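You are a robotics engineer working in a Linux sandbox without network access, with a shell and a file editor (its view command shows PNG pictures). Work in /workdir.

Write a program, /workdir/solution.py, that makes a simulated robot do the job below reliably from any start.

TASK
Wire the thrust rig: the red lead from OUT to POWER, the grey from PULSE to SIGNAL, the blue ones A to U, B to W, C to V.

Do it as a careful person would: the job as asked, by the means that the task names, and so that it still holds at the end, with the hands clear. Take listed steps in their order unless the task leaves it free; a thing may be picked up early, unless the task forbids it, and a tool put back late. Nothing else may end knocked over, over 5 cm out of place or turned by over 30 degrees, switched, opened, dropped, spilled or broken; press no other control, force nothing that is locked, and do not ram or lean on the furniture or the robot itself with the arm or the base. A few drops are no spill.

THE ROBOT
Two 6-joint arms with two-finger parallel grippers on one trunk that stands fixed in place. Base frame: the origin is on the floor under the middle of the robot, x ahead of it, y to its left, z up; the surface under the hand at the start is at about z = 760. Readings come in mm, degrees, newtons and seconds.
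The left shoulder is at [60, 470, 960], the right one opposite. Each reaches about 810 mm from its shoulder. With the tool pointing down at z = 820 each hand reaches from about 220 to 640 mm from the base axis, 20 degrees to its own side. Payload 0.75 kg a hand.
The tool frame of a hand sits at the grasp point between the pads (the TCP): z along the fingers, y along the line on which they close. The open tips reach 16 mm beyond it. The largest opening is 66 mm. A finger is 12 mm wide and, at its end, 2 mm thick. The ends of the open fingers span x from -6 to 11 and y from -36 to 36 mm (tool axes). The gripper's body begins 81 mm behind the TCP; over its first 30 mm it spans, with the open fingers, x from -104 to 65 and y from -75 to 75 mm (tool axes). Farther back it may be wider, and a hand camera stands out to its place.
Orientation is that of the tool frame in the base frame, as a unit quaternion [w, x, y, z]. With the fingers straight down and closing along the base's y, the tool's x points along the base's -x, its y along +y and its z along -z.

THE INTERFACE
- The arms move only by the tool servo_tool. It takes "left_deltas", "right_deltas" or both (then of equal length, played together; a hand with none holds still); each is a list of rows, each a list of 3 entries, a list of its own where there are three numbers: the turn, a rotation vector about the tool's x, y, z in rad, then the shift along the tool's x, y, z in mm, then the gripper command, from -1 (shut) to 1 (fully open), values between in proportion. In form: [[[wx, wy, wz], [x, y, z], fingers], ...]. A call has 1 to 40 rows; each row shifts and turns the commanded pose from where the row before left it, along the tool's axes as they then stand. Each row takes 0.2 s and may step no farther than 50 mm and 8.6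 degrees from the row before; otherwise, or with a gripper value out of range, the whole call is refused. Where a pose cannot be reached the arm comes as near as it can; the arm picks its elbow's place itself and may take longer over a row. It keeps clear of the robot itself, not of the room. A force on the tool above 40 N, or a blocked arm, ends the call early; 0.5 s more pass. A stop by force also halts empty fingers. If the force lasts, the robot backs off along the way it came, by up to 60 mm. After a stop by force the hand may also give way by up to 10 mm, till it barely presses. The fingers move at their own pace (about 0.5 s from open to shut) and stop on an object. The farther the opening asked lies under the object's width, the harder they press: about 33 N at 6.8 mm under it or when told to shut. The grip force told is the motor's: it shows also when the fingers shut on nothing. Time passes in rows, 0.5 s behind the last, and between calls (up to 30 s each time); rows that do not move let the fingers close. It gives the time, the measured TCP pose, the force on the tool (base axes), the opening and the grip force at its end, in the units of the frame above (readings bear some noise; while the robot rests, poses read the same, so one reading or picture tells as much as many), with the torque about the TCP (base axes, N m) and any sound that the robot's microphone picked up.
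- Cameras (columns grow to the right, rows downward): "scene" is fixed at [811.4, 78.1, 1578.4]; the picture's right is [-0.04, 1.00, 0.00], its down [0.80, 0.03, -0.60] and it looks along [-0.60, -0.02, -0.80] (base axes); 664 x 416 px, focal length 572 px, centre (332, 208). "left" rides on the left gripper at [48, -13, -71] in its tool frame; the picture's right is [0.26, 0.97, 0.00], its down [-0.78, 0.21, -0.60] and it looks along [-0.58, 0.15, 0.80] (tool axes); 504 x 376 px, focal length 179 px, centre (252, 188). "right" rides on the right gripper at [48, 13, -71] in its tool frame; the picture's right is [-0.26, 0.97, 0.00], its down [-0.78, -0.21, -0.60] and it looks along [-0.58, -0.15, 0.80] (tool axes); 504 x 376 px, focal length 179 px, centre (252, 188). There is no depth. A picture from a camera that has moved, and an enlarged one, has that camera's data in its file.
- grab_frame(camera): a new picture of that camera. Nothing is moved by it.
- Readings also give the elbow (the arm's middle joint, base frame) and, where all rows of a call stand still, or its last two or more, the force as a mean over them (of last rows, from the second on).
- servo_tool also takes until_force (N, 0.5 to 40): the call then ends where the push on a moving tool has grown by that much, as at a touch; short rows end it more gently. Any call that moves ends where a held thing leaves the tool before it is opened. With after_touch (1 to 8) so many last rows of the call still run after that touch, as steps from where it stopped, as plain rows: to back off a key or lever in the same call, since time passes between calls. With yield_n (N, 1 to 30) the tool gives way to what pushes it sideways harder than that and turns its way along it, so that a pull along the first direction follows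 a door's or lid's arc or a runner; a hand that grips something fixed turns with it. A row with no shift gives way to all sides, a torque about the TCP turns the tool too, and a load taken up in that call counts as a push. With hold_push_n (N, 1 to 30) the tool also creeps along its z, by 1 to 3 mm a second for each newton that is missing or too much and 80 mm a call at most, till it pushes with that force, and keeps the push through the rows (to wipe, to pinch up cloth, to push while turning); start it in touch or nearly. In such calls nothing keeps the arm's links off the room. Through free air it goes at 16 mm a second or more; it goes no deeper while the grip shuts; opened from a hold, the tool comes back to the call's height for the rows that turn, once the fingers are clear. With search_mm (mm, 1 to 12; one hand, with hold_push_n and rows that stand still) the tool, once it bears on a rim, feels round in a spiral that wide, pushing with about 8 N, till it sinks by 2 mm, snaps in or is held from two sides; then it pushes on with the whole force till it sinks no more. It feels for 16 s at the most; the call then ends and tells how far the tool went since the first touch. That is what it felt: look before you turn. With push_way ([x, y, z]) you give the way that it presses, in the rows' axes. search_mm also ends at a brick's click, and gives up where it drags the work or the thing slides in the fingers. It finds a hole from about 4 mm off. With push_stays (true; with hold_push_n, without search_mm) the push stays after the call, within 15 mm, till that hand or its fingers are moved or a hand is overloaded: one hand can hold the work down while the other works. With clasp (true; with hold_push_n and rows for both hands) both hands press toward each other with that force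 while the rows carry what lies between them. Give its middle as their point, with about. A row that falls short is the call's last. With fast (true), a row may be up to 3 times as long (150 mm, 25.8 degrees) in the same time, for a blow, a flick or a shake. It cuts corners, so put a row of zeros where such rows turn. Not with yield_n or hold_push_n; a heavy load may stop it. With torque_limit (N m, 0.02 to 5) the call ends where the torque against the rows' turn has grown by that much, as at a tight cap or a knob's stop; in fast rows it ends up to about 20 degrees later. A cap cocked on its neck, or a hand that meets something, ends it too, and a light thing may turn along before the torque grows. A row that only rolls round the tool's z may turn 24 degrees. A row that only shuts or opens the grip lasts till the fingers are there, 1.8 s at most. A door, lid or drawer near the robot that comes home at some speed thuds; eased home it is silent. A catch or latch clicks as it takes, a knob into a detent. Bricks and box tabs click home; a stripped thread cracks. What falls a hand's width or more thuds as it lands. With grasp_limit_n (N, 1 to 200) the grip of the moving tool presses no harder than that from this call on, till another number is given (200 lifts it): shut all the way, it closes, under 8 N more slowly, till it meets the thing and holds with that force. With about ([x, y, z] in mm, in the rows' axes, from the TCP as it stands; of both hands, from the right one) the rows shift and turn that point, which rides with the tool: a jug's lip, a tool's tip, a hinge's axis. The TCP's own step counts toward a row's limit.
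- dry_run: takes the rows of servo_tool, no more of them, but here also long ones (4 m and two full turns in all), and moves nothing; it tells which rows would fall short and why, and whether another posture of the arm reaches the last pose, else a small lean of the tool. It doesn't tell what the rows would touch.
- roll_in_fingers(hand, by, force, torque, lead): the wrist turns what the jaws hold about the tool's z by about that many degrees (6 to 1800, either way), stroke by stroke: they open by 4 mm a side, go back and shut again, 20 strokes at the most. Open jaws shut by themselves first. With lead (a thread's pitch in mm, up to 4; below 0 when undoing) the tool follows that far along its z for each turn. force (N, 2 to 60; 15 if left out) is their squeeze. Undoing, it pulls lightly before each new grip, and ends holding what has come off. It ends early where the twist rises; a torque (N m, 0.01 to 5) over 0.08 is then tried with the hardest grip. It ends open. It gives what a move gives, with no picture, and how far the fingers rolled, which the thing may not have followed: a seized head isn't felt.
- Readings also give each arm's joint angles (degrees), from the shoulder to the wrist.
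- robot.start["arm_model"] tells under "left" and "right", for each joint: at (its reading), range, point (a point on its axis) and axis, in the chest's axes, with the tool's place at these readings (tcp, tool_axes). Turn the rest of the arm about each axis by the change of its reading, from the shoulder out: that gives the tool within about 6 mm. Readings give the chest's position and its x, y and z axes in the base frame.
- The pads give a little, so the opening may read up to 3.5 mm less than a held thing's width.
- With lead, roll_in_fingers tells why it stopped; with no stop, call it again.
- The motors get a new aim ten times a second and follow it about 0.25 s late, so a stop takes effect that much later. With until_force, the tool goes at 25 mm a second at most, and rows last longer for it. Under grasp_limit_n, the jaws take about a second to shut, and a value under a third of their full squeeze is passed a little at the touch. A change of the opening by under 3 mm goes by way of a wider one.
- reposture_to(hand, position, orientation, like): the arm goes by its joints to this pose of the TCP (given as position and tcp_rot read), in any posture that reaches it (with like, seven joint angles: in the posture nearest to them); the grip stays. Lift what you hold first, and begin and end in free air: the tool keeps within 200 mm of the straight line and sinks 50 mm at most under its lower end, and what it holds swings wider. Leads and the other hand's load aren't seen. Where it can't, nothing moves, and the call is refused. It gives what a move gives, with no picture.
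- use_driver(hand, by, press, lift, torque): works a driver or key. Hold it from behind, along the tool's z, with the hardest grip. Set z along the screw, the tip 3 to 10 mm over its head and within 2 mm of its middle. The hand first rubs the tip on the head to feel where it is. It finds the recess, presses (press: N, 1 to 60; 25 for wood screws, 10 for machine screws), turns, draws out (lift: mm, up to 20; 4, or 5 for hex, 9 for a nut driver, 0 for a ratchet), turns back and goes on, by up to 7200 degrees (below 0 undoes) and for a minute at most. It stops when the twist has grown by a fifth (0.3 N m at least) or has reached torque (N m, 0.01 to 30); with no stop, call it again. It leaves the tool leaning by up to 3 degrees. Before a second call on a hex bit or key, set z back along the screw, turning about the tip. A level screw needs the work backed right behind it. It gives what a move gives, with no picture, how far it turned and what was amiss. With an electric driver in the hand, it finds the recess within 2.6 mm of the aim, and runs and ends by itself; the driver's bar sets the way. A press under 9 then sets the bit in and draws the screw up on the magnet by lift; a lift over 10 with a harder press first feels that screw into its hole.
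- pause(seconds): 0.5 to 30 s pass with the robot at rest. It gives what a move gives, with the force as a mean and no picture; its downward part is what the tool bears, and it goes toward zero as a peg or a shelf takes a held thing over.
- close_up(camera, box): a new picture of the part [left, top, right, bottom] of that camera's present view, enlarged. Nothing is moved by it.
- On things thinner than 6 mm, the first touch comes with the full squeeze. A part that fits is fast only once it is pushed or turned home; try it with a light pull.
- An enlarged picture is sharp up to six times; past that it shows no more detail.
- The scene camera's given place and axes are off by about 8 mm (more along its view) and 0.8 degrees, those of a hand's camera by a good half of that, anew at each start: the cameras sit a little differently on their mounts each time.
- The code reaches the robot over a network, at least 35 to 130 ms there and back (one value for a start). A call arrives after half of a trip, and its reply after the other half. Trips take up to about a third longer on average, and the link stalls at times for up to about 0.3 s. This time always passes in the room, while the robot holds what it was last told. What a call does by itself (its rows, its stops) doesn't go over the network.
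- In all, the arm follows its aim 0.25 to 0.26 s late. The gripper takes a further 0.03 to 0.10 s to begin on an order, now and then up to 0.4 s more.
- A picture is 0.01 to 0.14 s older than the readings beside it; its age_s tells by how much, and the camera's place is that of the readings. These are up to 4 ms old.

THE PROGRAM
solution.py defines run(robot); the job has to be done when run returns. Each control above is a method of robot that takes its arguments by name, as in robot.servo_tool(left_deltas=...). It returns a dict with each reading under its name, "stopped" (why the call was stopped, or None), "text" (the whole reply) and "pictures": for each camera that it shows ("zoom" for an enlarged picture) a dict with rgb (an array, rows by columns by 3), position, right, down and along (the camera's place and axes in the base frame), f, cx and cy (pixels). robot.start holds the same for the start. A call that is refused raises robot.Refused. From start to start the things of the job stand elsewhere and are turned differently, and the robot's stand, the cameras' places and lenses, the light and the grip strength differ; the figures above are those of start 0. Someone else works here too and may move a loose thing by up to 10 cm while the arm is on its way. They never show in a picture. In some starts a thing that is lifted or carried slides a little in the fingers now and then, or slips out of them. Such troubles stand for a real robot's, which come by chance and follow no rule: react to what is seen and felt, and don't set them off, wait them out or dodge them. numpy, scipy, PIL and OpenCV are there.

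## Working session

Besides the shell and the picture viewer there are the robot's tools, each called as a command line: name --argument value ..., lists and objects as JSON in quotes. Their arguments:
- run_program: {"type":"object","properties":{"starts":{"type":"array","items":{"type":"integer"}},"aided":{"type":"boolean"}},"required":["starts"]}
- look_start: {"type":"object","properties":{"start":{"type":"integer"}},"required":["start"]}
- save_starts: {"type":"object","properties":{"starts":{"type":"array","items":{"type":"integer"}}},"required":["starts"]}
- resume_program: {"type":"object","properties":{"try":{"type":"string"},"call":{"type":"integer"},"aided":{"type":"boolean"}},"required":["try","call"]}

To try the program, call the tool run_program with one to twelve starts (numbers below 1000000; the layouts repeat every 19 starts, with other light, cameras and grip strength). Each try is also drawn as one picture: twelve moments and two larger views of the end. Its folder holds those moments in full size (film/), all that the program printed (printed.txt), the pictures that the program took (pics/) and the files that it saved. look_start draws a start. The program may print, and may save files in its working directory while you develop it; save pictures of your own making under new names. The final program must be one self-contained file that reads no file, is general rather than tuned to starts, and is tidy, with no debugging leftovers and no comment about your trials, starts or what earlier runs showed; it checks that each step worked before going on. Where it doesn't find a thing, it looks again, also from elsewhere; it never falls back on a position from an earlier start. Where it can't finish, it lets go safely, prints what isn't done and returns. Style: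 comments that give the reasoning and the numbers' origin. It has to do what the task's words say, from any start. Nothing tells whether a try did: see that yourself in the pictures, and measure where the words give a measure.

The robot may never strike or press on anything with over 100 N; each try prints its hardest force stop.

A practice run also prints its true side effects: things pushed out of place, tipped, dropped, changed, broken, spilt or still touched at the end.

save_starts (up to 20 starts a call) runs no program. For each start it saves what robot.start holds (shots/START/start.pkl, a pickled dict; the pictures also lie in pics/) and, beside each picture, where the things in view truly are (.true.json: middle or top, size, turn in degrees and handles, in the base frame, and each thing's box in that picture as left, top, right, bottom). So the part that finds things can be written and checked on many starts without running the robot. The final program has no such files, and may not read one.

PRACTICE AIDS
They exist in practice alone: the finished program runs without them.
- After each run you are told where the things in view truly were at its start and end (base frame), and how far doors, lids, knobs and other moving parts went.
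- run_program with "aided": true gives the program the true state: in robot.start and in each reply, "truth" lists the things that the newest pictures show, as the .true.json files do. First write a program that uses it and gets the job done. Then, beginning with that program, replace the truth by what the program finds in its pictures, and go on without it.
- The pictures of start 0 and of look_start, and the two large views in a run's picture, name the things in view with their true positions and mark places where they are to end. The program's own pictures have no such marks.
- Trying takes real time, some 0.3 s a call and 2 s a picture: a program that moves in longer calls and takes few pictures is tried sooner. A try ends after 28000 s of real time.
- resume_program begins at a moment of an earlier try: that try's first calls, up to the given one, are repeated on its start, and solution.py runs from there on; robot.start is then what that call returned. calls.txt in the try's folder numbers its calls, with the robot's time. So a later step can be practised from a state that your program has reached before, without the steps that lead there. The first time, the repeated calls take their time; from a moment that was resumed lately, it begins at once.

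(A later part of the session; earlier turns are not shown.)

View /workdir/v/m.png

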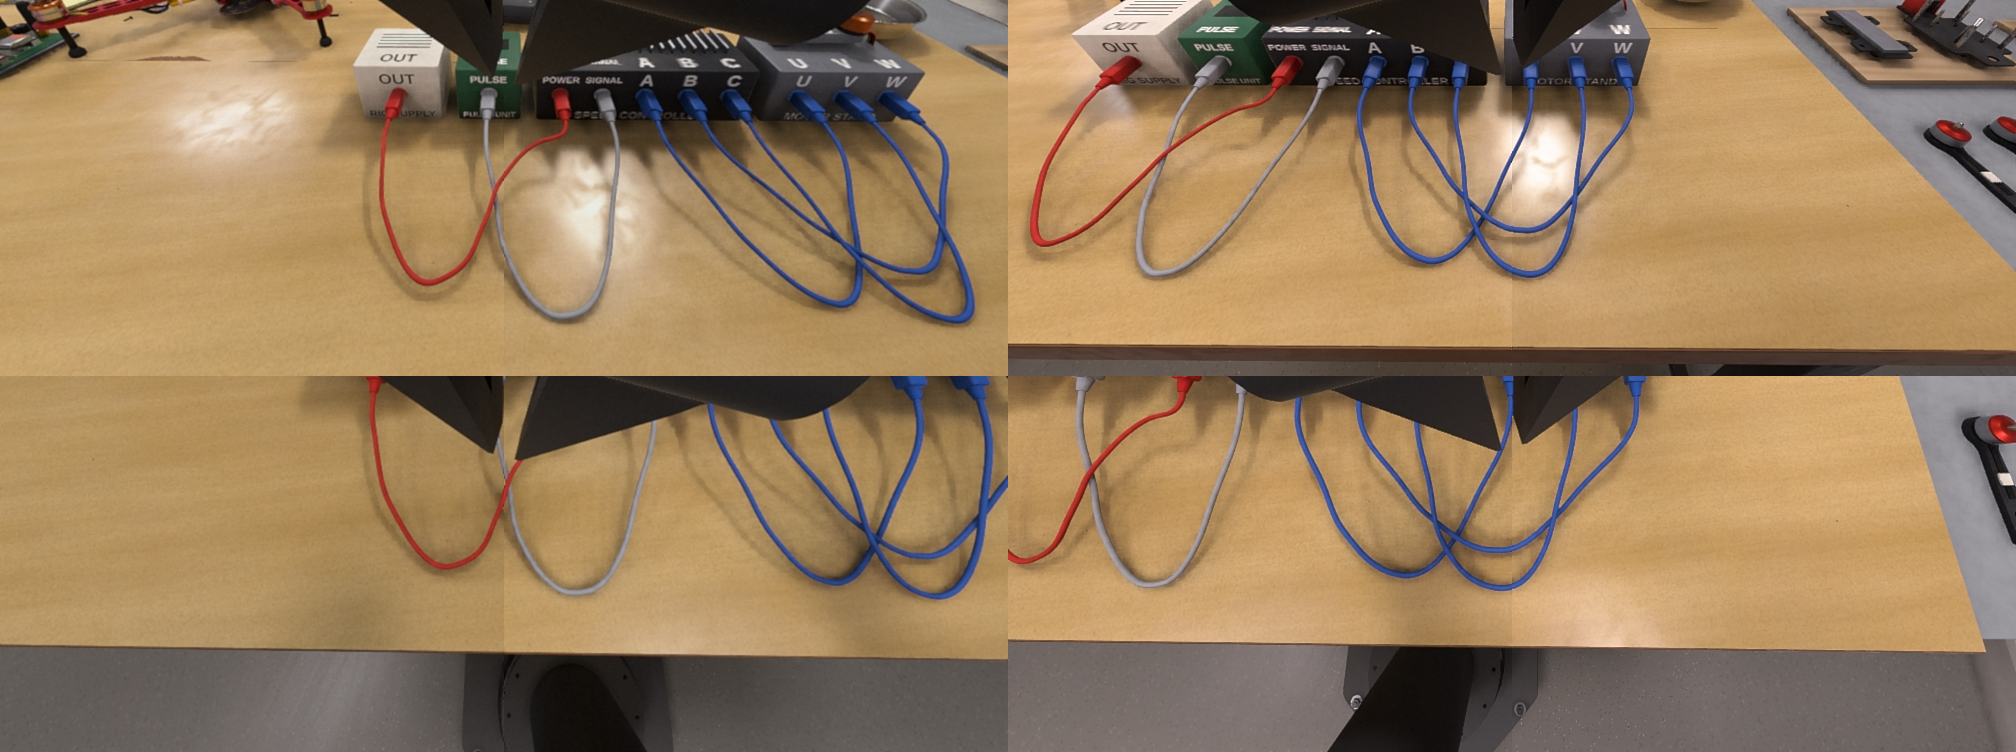

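run_program --starts '[297,298,299,300,301,302,303]'

```text
start 297: the program ran to its end; ended at 1093 s after 806 calls; force stops 0; side effects: none; picture: runs/035_start297/film.png
truly, at the start (base frame, mm): red rig lead middle [367.0, 163.0, 762.0]; red rig plug middle [390.0, 265.0, 766.0], turned 86.0 degrees; red rig plug middle [426.0, 249.0, 766.0], turned 54.0 degrees; grey rig lead middle [246.0, 69.0, 762.0]; grey rig plug middle [249.0, 175.0, 766.0], turned 61.0 degrees; grey rig plug middle [289.0, 166.0, 766.0], turned 89.0 degrees; blue rig lead middle [314.0, -167.0, 762.0]; blue rig plug middle [350.0, -68.0, 766.0], turned 44.0 degrees; blue rig plug middle [384.0, -88.0, 766.0], turned 72.0 degrees; blue rig lead middle [387.0, -327.0, 762.0]; blue rig plug middle [346.0, -230.0, 766.0], turned 99.0 degrees; blue rig plug middle [385.0, -221.0, 766.0], turned 106.0 degrees; blue rig lead middle [304.0, -301.0, 762.0]; blue rig plug middle [256.0, -207.0, 766.0], turned 91.0 degrees; blue rig plug middle [295.0, -196.0, 766.0], turned 118.0 degrees; transmitter bind button middle [624.0, 7.0, 802.0], slid to -0.0 (shut 0.0, open 2.0)
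truly, at the end (base frame, mm): red rig lead middle [319.0, 55.0, 778.0]; red rig plug middle [411.0, 135.0, 796.0], turned -175.0 degrees; red rig plug middle [412.0, -26.0, 796.0], turned -91.0 degrees; grey rig lead middle [313.0, -12.0, 780.0]; grey rig plug middle [413.0, -68.0, 796.0], turned -91.0 degrees; blue rig lead middle [317.0, -185.0, 778.0]; blue rig plug middle [413.0, -110.0, 796.0], turned 81.0 degrees; blue rig plug middle [412.0, -261.0, 796.0], turned 118.0 degrees; blue rig lead middle [313.0, -249.0, 780.0]; blue rig plug middle [413.0, -194.0, 796.0], turned 144.0 degrees; blue rig plug middle [413.0, -305.0, 796.0], turned -179.0 degrees; blue rig lead middle [324.0, -250.0, 781.0]; blue rig plug middle [413.0, -152.0, 796.0], turned 114.0 degrees; blue rig plug middle [412.0, -349.0, 796.0], turned 119.0 degrees; yellow fuse middle [291.0, 652.0, 776.0], turned -85.0 degrees; third propeller nut middle [528.0, 595.0, 869.0], turned -90.0 degrees
truly, parts that move: transmitter bind button slides from 0 (shut) to 2 (open) mm: -0 at the start, -0 to -0 on the way, -0 at the end; fourth motor turns from 0 (shut) to 360 (open) degrees: 0 at the start, 0 to 0 on the way, 0 at the end
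All five leads are wired.

start 298: the program ran to its end; ended at 1181 s after 872 calls; force stops 0; side effects: none; picture: runs/035_start298/film.png
truly, at the start (base frame, mm): red rig lead middle [410.0, 222.0, 763.0]; red rig plug middle [409.0, 292.0, 766.0], turned 122.0 degrees; red rig plug middle [443.0, 313.0, 766.0], turned 68.0 degrees; grey rig lead middle [308.0, 81.0, 762.0]; grey rig plug middle [262.0, 174.0, 766.0], turned 112.0 degrees; grey rig plug middle [300.0, 189.0, 766.0], turned 114.0 degrees; blue rig lead middle [386.0, -80.0, 762.0]; blue rig plug middle [337.0, 12.0, 766.0], turned 113.0 degrees; blue rig plug middle [375.0, 26.0, 766.0], turned 112.0 degrees; blue rig lead middle [324.0, -203.0, 767.0]; blue rig plug middle [273.0, -110.0, 766.0], turned 113.0 degrees; blue rig plug middle [312.0, -105.0, 766.0], turned 27.0 degrees; blue rig lead middle [269.0, -283.0, 762.0]; blue rig plug middle [287.0, -179.0, 766.0], turned 57.0 degrees; blue rig plug middle [325.0, -193.0, 766.0], turned 14.0 degrees; transmitter bind button middle [624.0, 57.0, 802.0], slid to -0.0 (shut 0.0, open 2.0)
truly, at the end (base frame, mm): red rig lead middle [327.0, 120.0, 779.0]; red rig plug middle [411.0, 185.0, 796.0], turned -68.0 degrees; red rig plug middle [410.0, 24.0, 796.0], turned -102.0 degrees; grey rig lead middle [314.0, 43.0, 778.0]; grey rig plug middle [414.0, 95.0, 796.0], turned -125.0 degrees; blue rig lead middle [317.0, -134.0, 778.0]; blue rig plug middle [412.0, -211.0, 796.0], turned 163.0 degrees; blue rig lead middle [315.0, -209.0, 782.0]; blue rig plug middle [413.0, -144.0, 796.0], turned 115.0 degrees; blue rig plug middle [413.0, -255.0, 796.0], turned -170.0 degrees; blue rig lead middle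 [324.0, -199.0, 781.0]; blue rig plug middle [413.0, -102.0, 796.0], turned 106.0 degrees; blue rig plug middle [413.0, -299.0, 796.0], turned 126.0 degrees; motor arm middle [333.0, -604.0, 754.0], turned 2.0 degrees; fourth propeller nut middle [555.0, 328.0, 869.0], turned -90.0 degrees; fourth motor middle [555.0, 328.0, 834.0], turned to 0.0 degrees (shut 0.0, open 360.0)
truly, parts that move: transmitter bind button slides from 0 (shut) to 2 (open) mm: -0 at the start, -0 to -0 on the way, -0 at the end; fourth motor turns from 0 (shut) to 360 (open) degrees: 0 at the start, 0 to 0 on the way, 0 at the end
All five leads are wired.

start 299: the program ran to its end; ended at 1399 s after 1004 calls; force stops 0; side effects: none; picture: runs/035_start299/film.png
truly, at the start (base frame, mm): red rig lead middle [542.0, 258.0, 811.0]; red rig plug middle [498.0, 307.0, 766.0], turned 86.0 degrees; red rig plug middle [535.0, 322.0, 766.0], turned 155.0 degrees; grey rig lead middle [421.0, 173.0, 762.0]; grey rig plug middle [356.0, 257.0, 766.0], turned 102.0 degrees; grey rig plug middle [392.0, 275.0, 766.0], turned 129.0 degrees; blue rig lead middle [448.0, -101.0, 762.0]; blue rig plug middle [389.0, -26.0, 766.0], turned 162.0 degrees; blue rig plug middle [425.0, -9.0, 766.0], turned 75.0 degrees; blue rig lead middle [474.0, -254.0, 762.0]; blue rig plug middle [444.0, -152.0, 766.0], turned 74.0 degrees; blue rig plug middle [484.0, -149.0, 766.0], turned 134.0 degrees; blue rig lead middle [343.0, -237.0, 762.0]; blue rig plug middle [367.0, -134.0, 766.0], turned 35.0 degrees; blue rig plug middle [404.0, -151.0, 766.0], turned 56.0 degrees; sponge middle [675.0, -25.0, 769.0]
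truly, at the end (base frame, mm): red rig lead middle [424.0, 162.0, 787.0]; red rig plug middle [512.0, 74.0, 796.0], turned -90.0 degrees; red rig plug middle [511.0, 235.0, 796.0], turned -90.0 degrees; grey rig lead middle [413.0, 89.0, 779.0]; grey rig plug middle [514.0, 145.0, 796.0], turned -95.0 degrees; grey rig plug middle [513.0, 32.0, 796.0], turned -90.0 degrees; blue rig lead middle [421.0, -82.0, 781.0]; blue rig plug middle [512.0, -10.0, 796.0], turned 91.0 degrees; blue rig plug middle [512.0, -161.0, 796.0], turned 113.0 degrees; blue rig lead middle [413.0, -150.0, 779.0]; blue rig plug middle [513.0, -94.0, 796.0], turned 96.0 degrees; blue rig plug middle [513.0, -205.0, 796.0], turned 165.0 degrees; blue rig lead middle [424.0, -150.0, 779.0]; blue rig plug middle [512.0, -52.0, 796.0], turned 91.0 degrees; blue rig plug middle [512.0, -249.0, 796.0], turned 150.0 degrees; motor arm middle [433.0, -554.0, 754.0], turned 2.0 degrees
truly, parts that move: fourth motor turns from 0 (shut) to 360 (open) degrees: 0 at the start, 0 to 0 on the way, 0 at the end; transmitter bind button slides from 0 (shut) to 2 (open) mm: -0 at the start, -0 to -0 on the way, -0 at the end
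All five leads are wired.

start 300: the program ran to its end; ended at 1085 s after 837 calls; force stops 0; side effects: none; picture: runs/035_start300/film.png
truly, at the start (base frame, mm): red rig lead middle [398.0, 187.0, 763.0]; red rig plug middle [413.0, 260.0, 767.0], turned -77.0 degrees; red rig plug middle [452.0, 269.0, 766.0], turned -10.0 degrees; grey rig lead middle [280.0, 78.0, 762.0]; grey rig plug middle [260.0, 174.0, 766.0], turned 88.0 degrees; grey rig plug middle [300.0, 170.0, 766.0], turned 41.0 degrees; blue rig lead middle [239.0, -71.0, 762.0]; blue rig plug middle [281.0, 26.0, 766.0], turned 55.0 degrees; blue rig plug middle [314.0, 4.0, 766.0], turned -5.0 degrees; blue rig lead middle [389.0, -296.0, 762.0]; blue rig plug middle [347.0, -201.0, 766.0], turned 103.0 degrees; blue rig plug middle [385.0, -190.0, 766.0], turned 108.0 degrees; blue rig lead middle [276.0, -278.0, 762.0]; blue rig plug middle [250.0, -176.0, 766.0], turned 78.0 degrees; blue rig plug middle [290.0, -174.0, 766.0], turned 105.0 degrees; fourth propeller nut middle [555.0, 328.0, 869.0], turned -90.0 degrees
truly, at the end (base frame, mm): red rig lead middle [336.0, 123.0, 778.0]; red rig plug middle [411.0, 185.0, 796.0], turned -47.0 degrees; red rig plug middle [411.0, 24.0, 796.0], turned -99.0 degrees; grey rig lead middle [319.0, 33.0, 778.0]; grey rig plug middle [414.0, 95.0, 796.0], turned 171.0 degrees; grey rig plug middle [414.0, -18.0, 796.0], turned -91.0 degrees; blue rig lead middle [317.0, -135.0, 778.0]; blue rig plug middle [412.0, -60.0, 796.0], turned 127.0 degrees; blue rig plug middle [412.0, -211.0, 796.0], turned 117.0 degrees; blue rig lead middle [313.0, -196.0, 779.0]; blue rig plug middle [412.0, -144.0, 796.0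], turned 145.0 degrees; blue rig plug middle [413.0, -255.0, 796.0], turned 3.0 degrees; blue rig lead middle [324.0, -200.0, 781.0]; blue rig plug middle [412.0, -102.0, 796.0], turned 101.0 degrees; blue rig plug middle [412.0, -299.0, 796.0], turned -162.0 degrees; motor arm middle [333.0, -604.0, 754.0], turned 2.0 degrees
truly, parts that move: transmitter bind button slides from 0 (shut) to 2 (open) mm: -0 at the start, -0 to -0 on the way, -0 at the end; fourth motor turns from 0 (shut) to 360 (open) degrees: 0 at the start, 0 to 0 on the way, 0 at the end
All five leads are wired.

start 301: the program ran to its end; ended at 1070 s after 776 calls; force stops 0; side effects: none; picture: runs/035_start301/film.png
truly, at the start (base frame, mm): red rig lead middle [398.0, 153.0, 762.0]; red rig plug middle [400.0, 257.0, 766.0], turned 97.0 degrees; red rig plug middle [439.0, 248.0, 766.0], turned 66.0 degrees; grey rig lead middle [330.0, 133.0, 762.0]; grey rig plug middle [317.0, 239.0, 766.0], turned 83.0 degrees; grey rig plug middle [357.0, 237.0, 766.0], turned 90.0 degrees; blue rig lead middle [377.0, -41.0, 762.0]; blue rig plug middle [349.0, 62.0, 766.0], turned 109.0 degrees; blue rig plug middle [389.0, 62.0, 766.0], turned 92.0 degrees; blue rig lead middle [450.0, -235.0, 762.0]; blue rig plug middle [390.0, -149.0, 766.0], turned 112.0 degrees; blue rig plug middle [426.0, -131.0, 766.0], turned 118.0 degrees; blue rig lead middle [331.0, -109.0, 762.0]; blue rig plug middle [306.0, -7.0, 766.0], turned 77.0 degrees; blue rig plug middle [346.0, -5.0, 766.0], turned 74.0 degrees; fourth propeller nut middle [605.0, 428.0, 869.0], turned -90.0 degrees
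truly, at the end (base frame, mm): red rig lead middle [369.0, 205.0, 779.0]; red rig plug middle [461.0, 285.0, 796.0], turned -179.0 degrees; red rig plug middle [461.0, 124.0, 797.0], turned 175.0 degrees; grey rig lead middle [363.0, 140.0, 778.0]; grey rig plug middle [463.0, 195.0, 796.0], turned -178.0 degrees; grey rig plug middle [464.0, 82.0, 796.0], turned -63.0 degrees; blue rig lead middle [367.0, -41.0, 779.0]; blue rig plug middle [463.0, 40.0, 796.0], turned -91.0 degrees; blue rig plug middle [463.0, -111.0, 796.0], turned 158.0 degrees; blue rig lead middle [363.0, -98.0, 780.0]; blue rig plug middle [463.0, -44.0, 796.0], turned 92.0 degrees; blue rig plug middle [463.0, -155.0, 796.0], turned 130.0 degrees; blue rig lead middle [374.0, -99.0, 781.0]; blue rig plug middle [463.0, -2.0, 796.0], turned 91.0 degrees; blue rig plug middle [462.0, -199.0, 796.0], turned -168.0 degrees; motor arm middle [383.0, -504.0, 754.0], turned 2.0 degrees
truly, parts that move: transmitter bind button slides from 0 (shut) to 2 (open) mm: -0 at the start, -0 to -0 on the way, -0 at the end; fourth motor turns from 0 (shut) to 360 (open) degrees: 0 at the start, 0 to 0 on the way, 0 at the end
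All five leads are wired.

start 302: the program ran to its end; ended at 1078 s after 770 calls; force stops 0; side effects: none; picture: runs/035_start302/film.png
truly, at the start (base frame, mm): red rig lead middle [454.0, 233.0, 763.0]; red rig plug middle [456.0, 313.0, 767.0], turned -72.0 degrees; red rig plug middle [494.0, 324.0, 766.0], turned -2.0 degrees; grey rig lead middle [322.0, 227.0, 762.0]; grey rig plug middle [303.0, 331.0, 766.0], turned 74.0 degrees; grey rig plug middle [343.0, 331.0, 766.0], turned 102.0 degrees; blue rig lead middle [379.0, -120.0, 762.0]; blue rig plug middle [398.0, -30.0, 766.0], turned 113.0 degrees; blue rig plug middle [438.0, -31.0, 766.0], turned 71.0 degrees; blue rig lead middle [442.0, -231.0, 762.0]; blue rig plug middle [395.0, -142.0, 766.0], turned 139.0 degrees; blue rig plug middle [430.0, -124.0, 766.0], turned 133.0 degrees; blue rig lead middle [333.0, -290.0, 762.0]; blue rig plug middle [302.0, -189.0, 766.0], turned 79.0 degrees; blue rig plug middle [342.0, -185.0, 766.0], turned 104.0 degrees; fourth propeller nut middle [605.0, 378.0, 869.0], turned -90.0 degrees
truly, at the end (base frame, mm): red rig lead middle [383.0, 172.0, 780.0]; red rig plug middle [461.0, 235.0, 796.0], turned -171.0 degrees; red rig plug middle [461.0, 74.0, 796.0], turned -69.0 degrees; grey rig lead middle [363.0, 89.0, 779.0]; grey rig plug middle [464.0, 145.0, 796.0], turned -124.0 degrees; grey rig plug middle [463.0, 32.0, 796.0], turned -92.0 degrees; blue rig lead middle [370.0, -74.0, 778.0]; blue rig plug middle [462.0, -10.0, 796.0], turned 92.0 degrees; blue rig plug middle [462.0, -161.0, 796.0], turned 67.0 degrees; blue rig lead middle [365.0, -139.0, 779.0]; blue rig plug middle [463.0, -94.0, 796.0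], turned 118.0 degrees; blue rig plug middle [463.0, -205.0, 796.0], turned 153.0 degrees; blue rig lead middle [375.0, -149.0, 779.0]; blue rig plug middle [463.0, -52.0, 796.0], turned 82.0 degrees; blue rig plug middle [463.0, -249.0, 796.0], turned -141.0 degrees; motor arm middle [383.0, -554.0, 754.0], turned 2.0 degrees
truly, parts that move: fourth motor turns from 0 (shut) to 360 (open) degrees: 0 at the start, 0 to 0 on the way, 0 at the end; transmitter bind button slides from 0 (shut) to 2 (open) mm: -0 at the start, -0 to -0 on the way, -0 at the end
All five leads are wired.

start 303: the program ran to its end; ended at 1103 s after 810 calls; force stops 0; side effects: none; picture: runs/035_start303/film.png
truly, at the start (base frame, mm): red rig lead middle [426.0, 241.0, 762.0]; red rig plug middle [406.0, 343.0, 766.0], turned 109.0 degrees; red rig plug middle [446.0, 343.0, 766.0], turned 78.0 degrees; grey rig lead middle [319.0, 184.0, 762.0]; grey rig plug middle [305.0, 290.0, 766.0], turned 72.0 degrees; grey rig plug middle [345.0, 288.0, 766.0], turned 99.0 degrees; blue rig lead middle [430.0, -110.0, 762.0]; blue rig plug middle [379.0, -17.0, 766.0], turned 93.0 degrees; blue rig plug middle [417.0, -5.0, 766.0], turned 120.0 degrees; blue rig lead middle [375.0, -283.0, 762.0]; blue rig plug middle [396.0, -179.0, 766.0], turned 52.0 degrees; blue rig plug middle [433.0, -195.0, 766.0], turned 73.0 degrees; blue rig lead middle [331.0, -218.0, 762.0]; blue rig plug middle [313.0, -114.0, 766.0], turned 73.0 degrees; blue rig plug middle [353.0, -114.0, 766.0], turned 97.0 degrees; sponge middle [625.0, -25.0, 769.0]
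truly, at the end (base frame, mm): red rig lead middle [369.0, 156.0, 779.0]; red rig plug middle [462.0, 235.0, 796.0], turned -161.0 degrees; red rig plug middle [461.0, 74.0, 796.0], turned 169.0 degrees; grey rig lead middle [363.0, 88.0, 779.0]; grey rig plug middle [464.0, 145.0, 796.0], turned -131.0 degrees; grey rig plug middle [464.0, 32.0, 796.0], turned -91.0 degrees; blue rig lead middle [367.0, -85.0, 778.0]; blue rig plug middle [463.0, -10.0, 796.0], turned 91.0 degrees; blue rig plug middle [462.0, -161.0, 796.0], turned 20.0 degrees; blue rig lead middle [363.0, -150.0, 779.0]; blue rig plug middle [463.0, -94.0, 796.0], turned 125.0 degrees; blue rig plug middle [463.0, -205.0, 796.0], turned 157.0 degrees; blue rig lead middle [374.0, -150.0, 780.0]; blue rig plug middle [463.0, -52.0, 796.0], turned 95.0 degrees; blue rig plug middle [463.0, -249.0, 796.0], turned -161.0 degrees; motor arm middle [383.0, -554.0, 754.0], turned 2.0 degrees
truly, parts that move: transmitter bind button slides from 0 (shut) to 2 (open) mm: -0 at the start, -0 to -0 on the way, -0 at the end; fourth motor turns from 0 (shut) to 360 (open) degrees: 0 at the start, 0 to 0 on the way, 0 at the end
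All five leads are wired.
```

```bash
cd /workdir; cmp solution.py runs/035_start303/solution.py && cmp solution.py runs/034_start285/solution.py && echo "same file"; grep -nEi "DBG|open\(|pickle|truth|start [0-9]|trial|earlier run" solution.py; python3 - <<'E'
import glob,cv2,numpy as np
rows=[]
for s in (297,298):
    f=sorted(glob.glob('/workdir/runs/035_start%d/pics/*.png'%s),key=lambda p:int(p.split('/')[-1].split('_')[0]))[-8:-4]
    i=[cv2.imread(p)[::-1,::-1] for p in f]
    rows.append(np.hstack([i[1],i[0],i[3],i[2]]))
cv2.imwrite('/workdir/v/m.png',np.vstack(rows))
E
```

```text
same file
```

View /workdir/v/m.png

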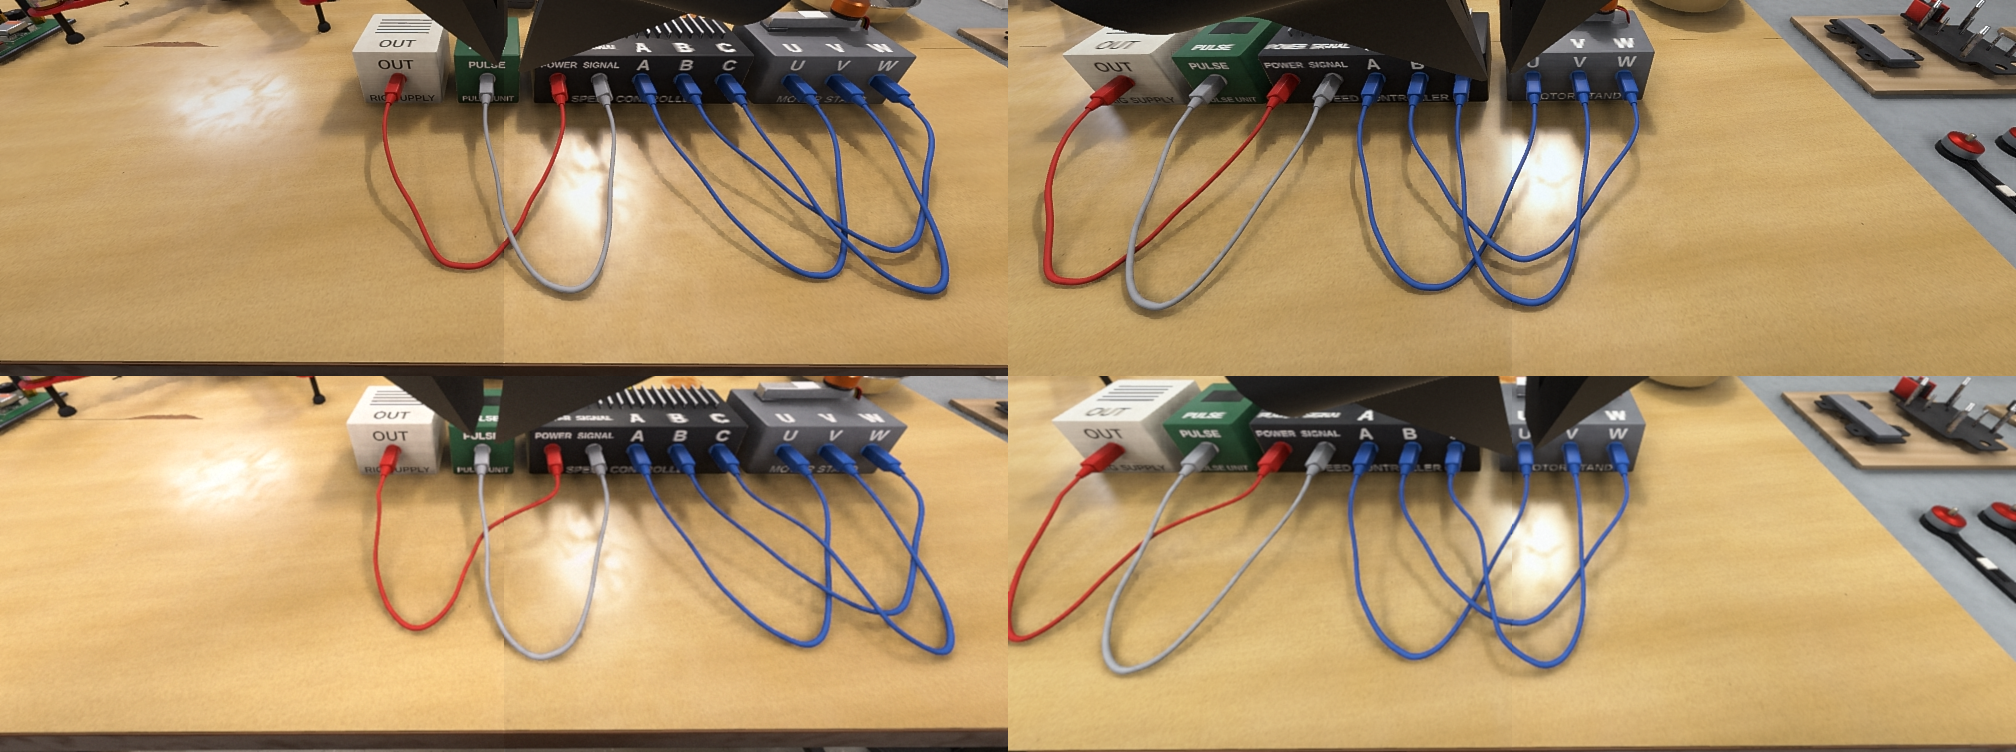

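View /workdir/runs/035_start298/film.png

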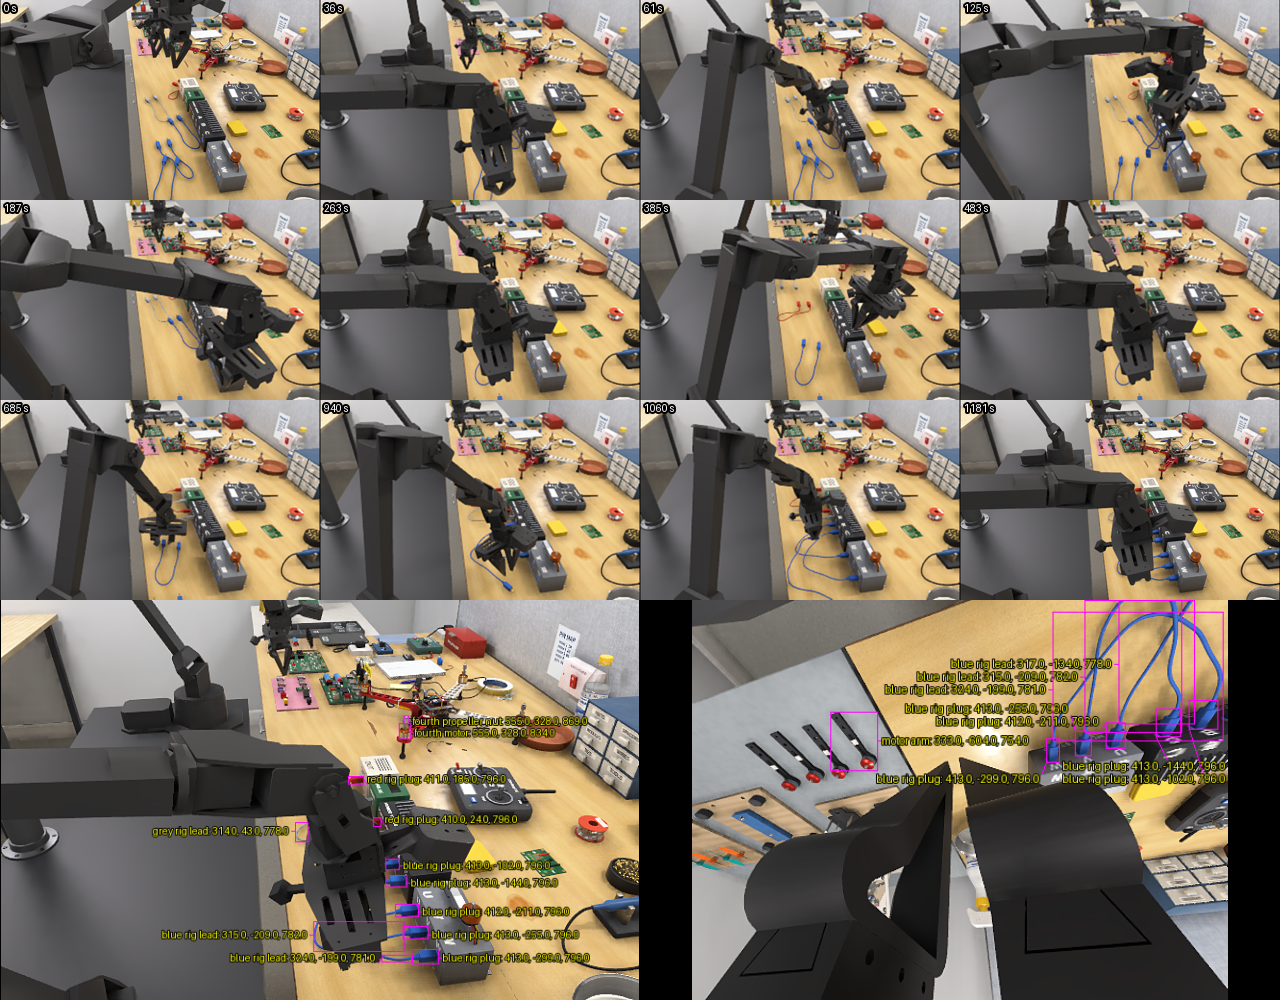

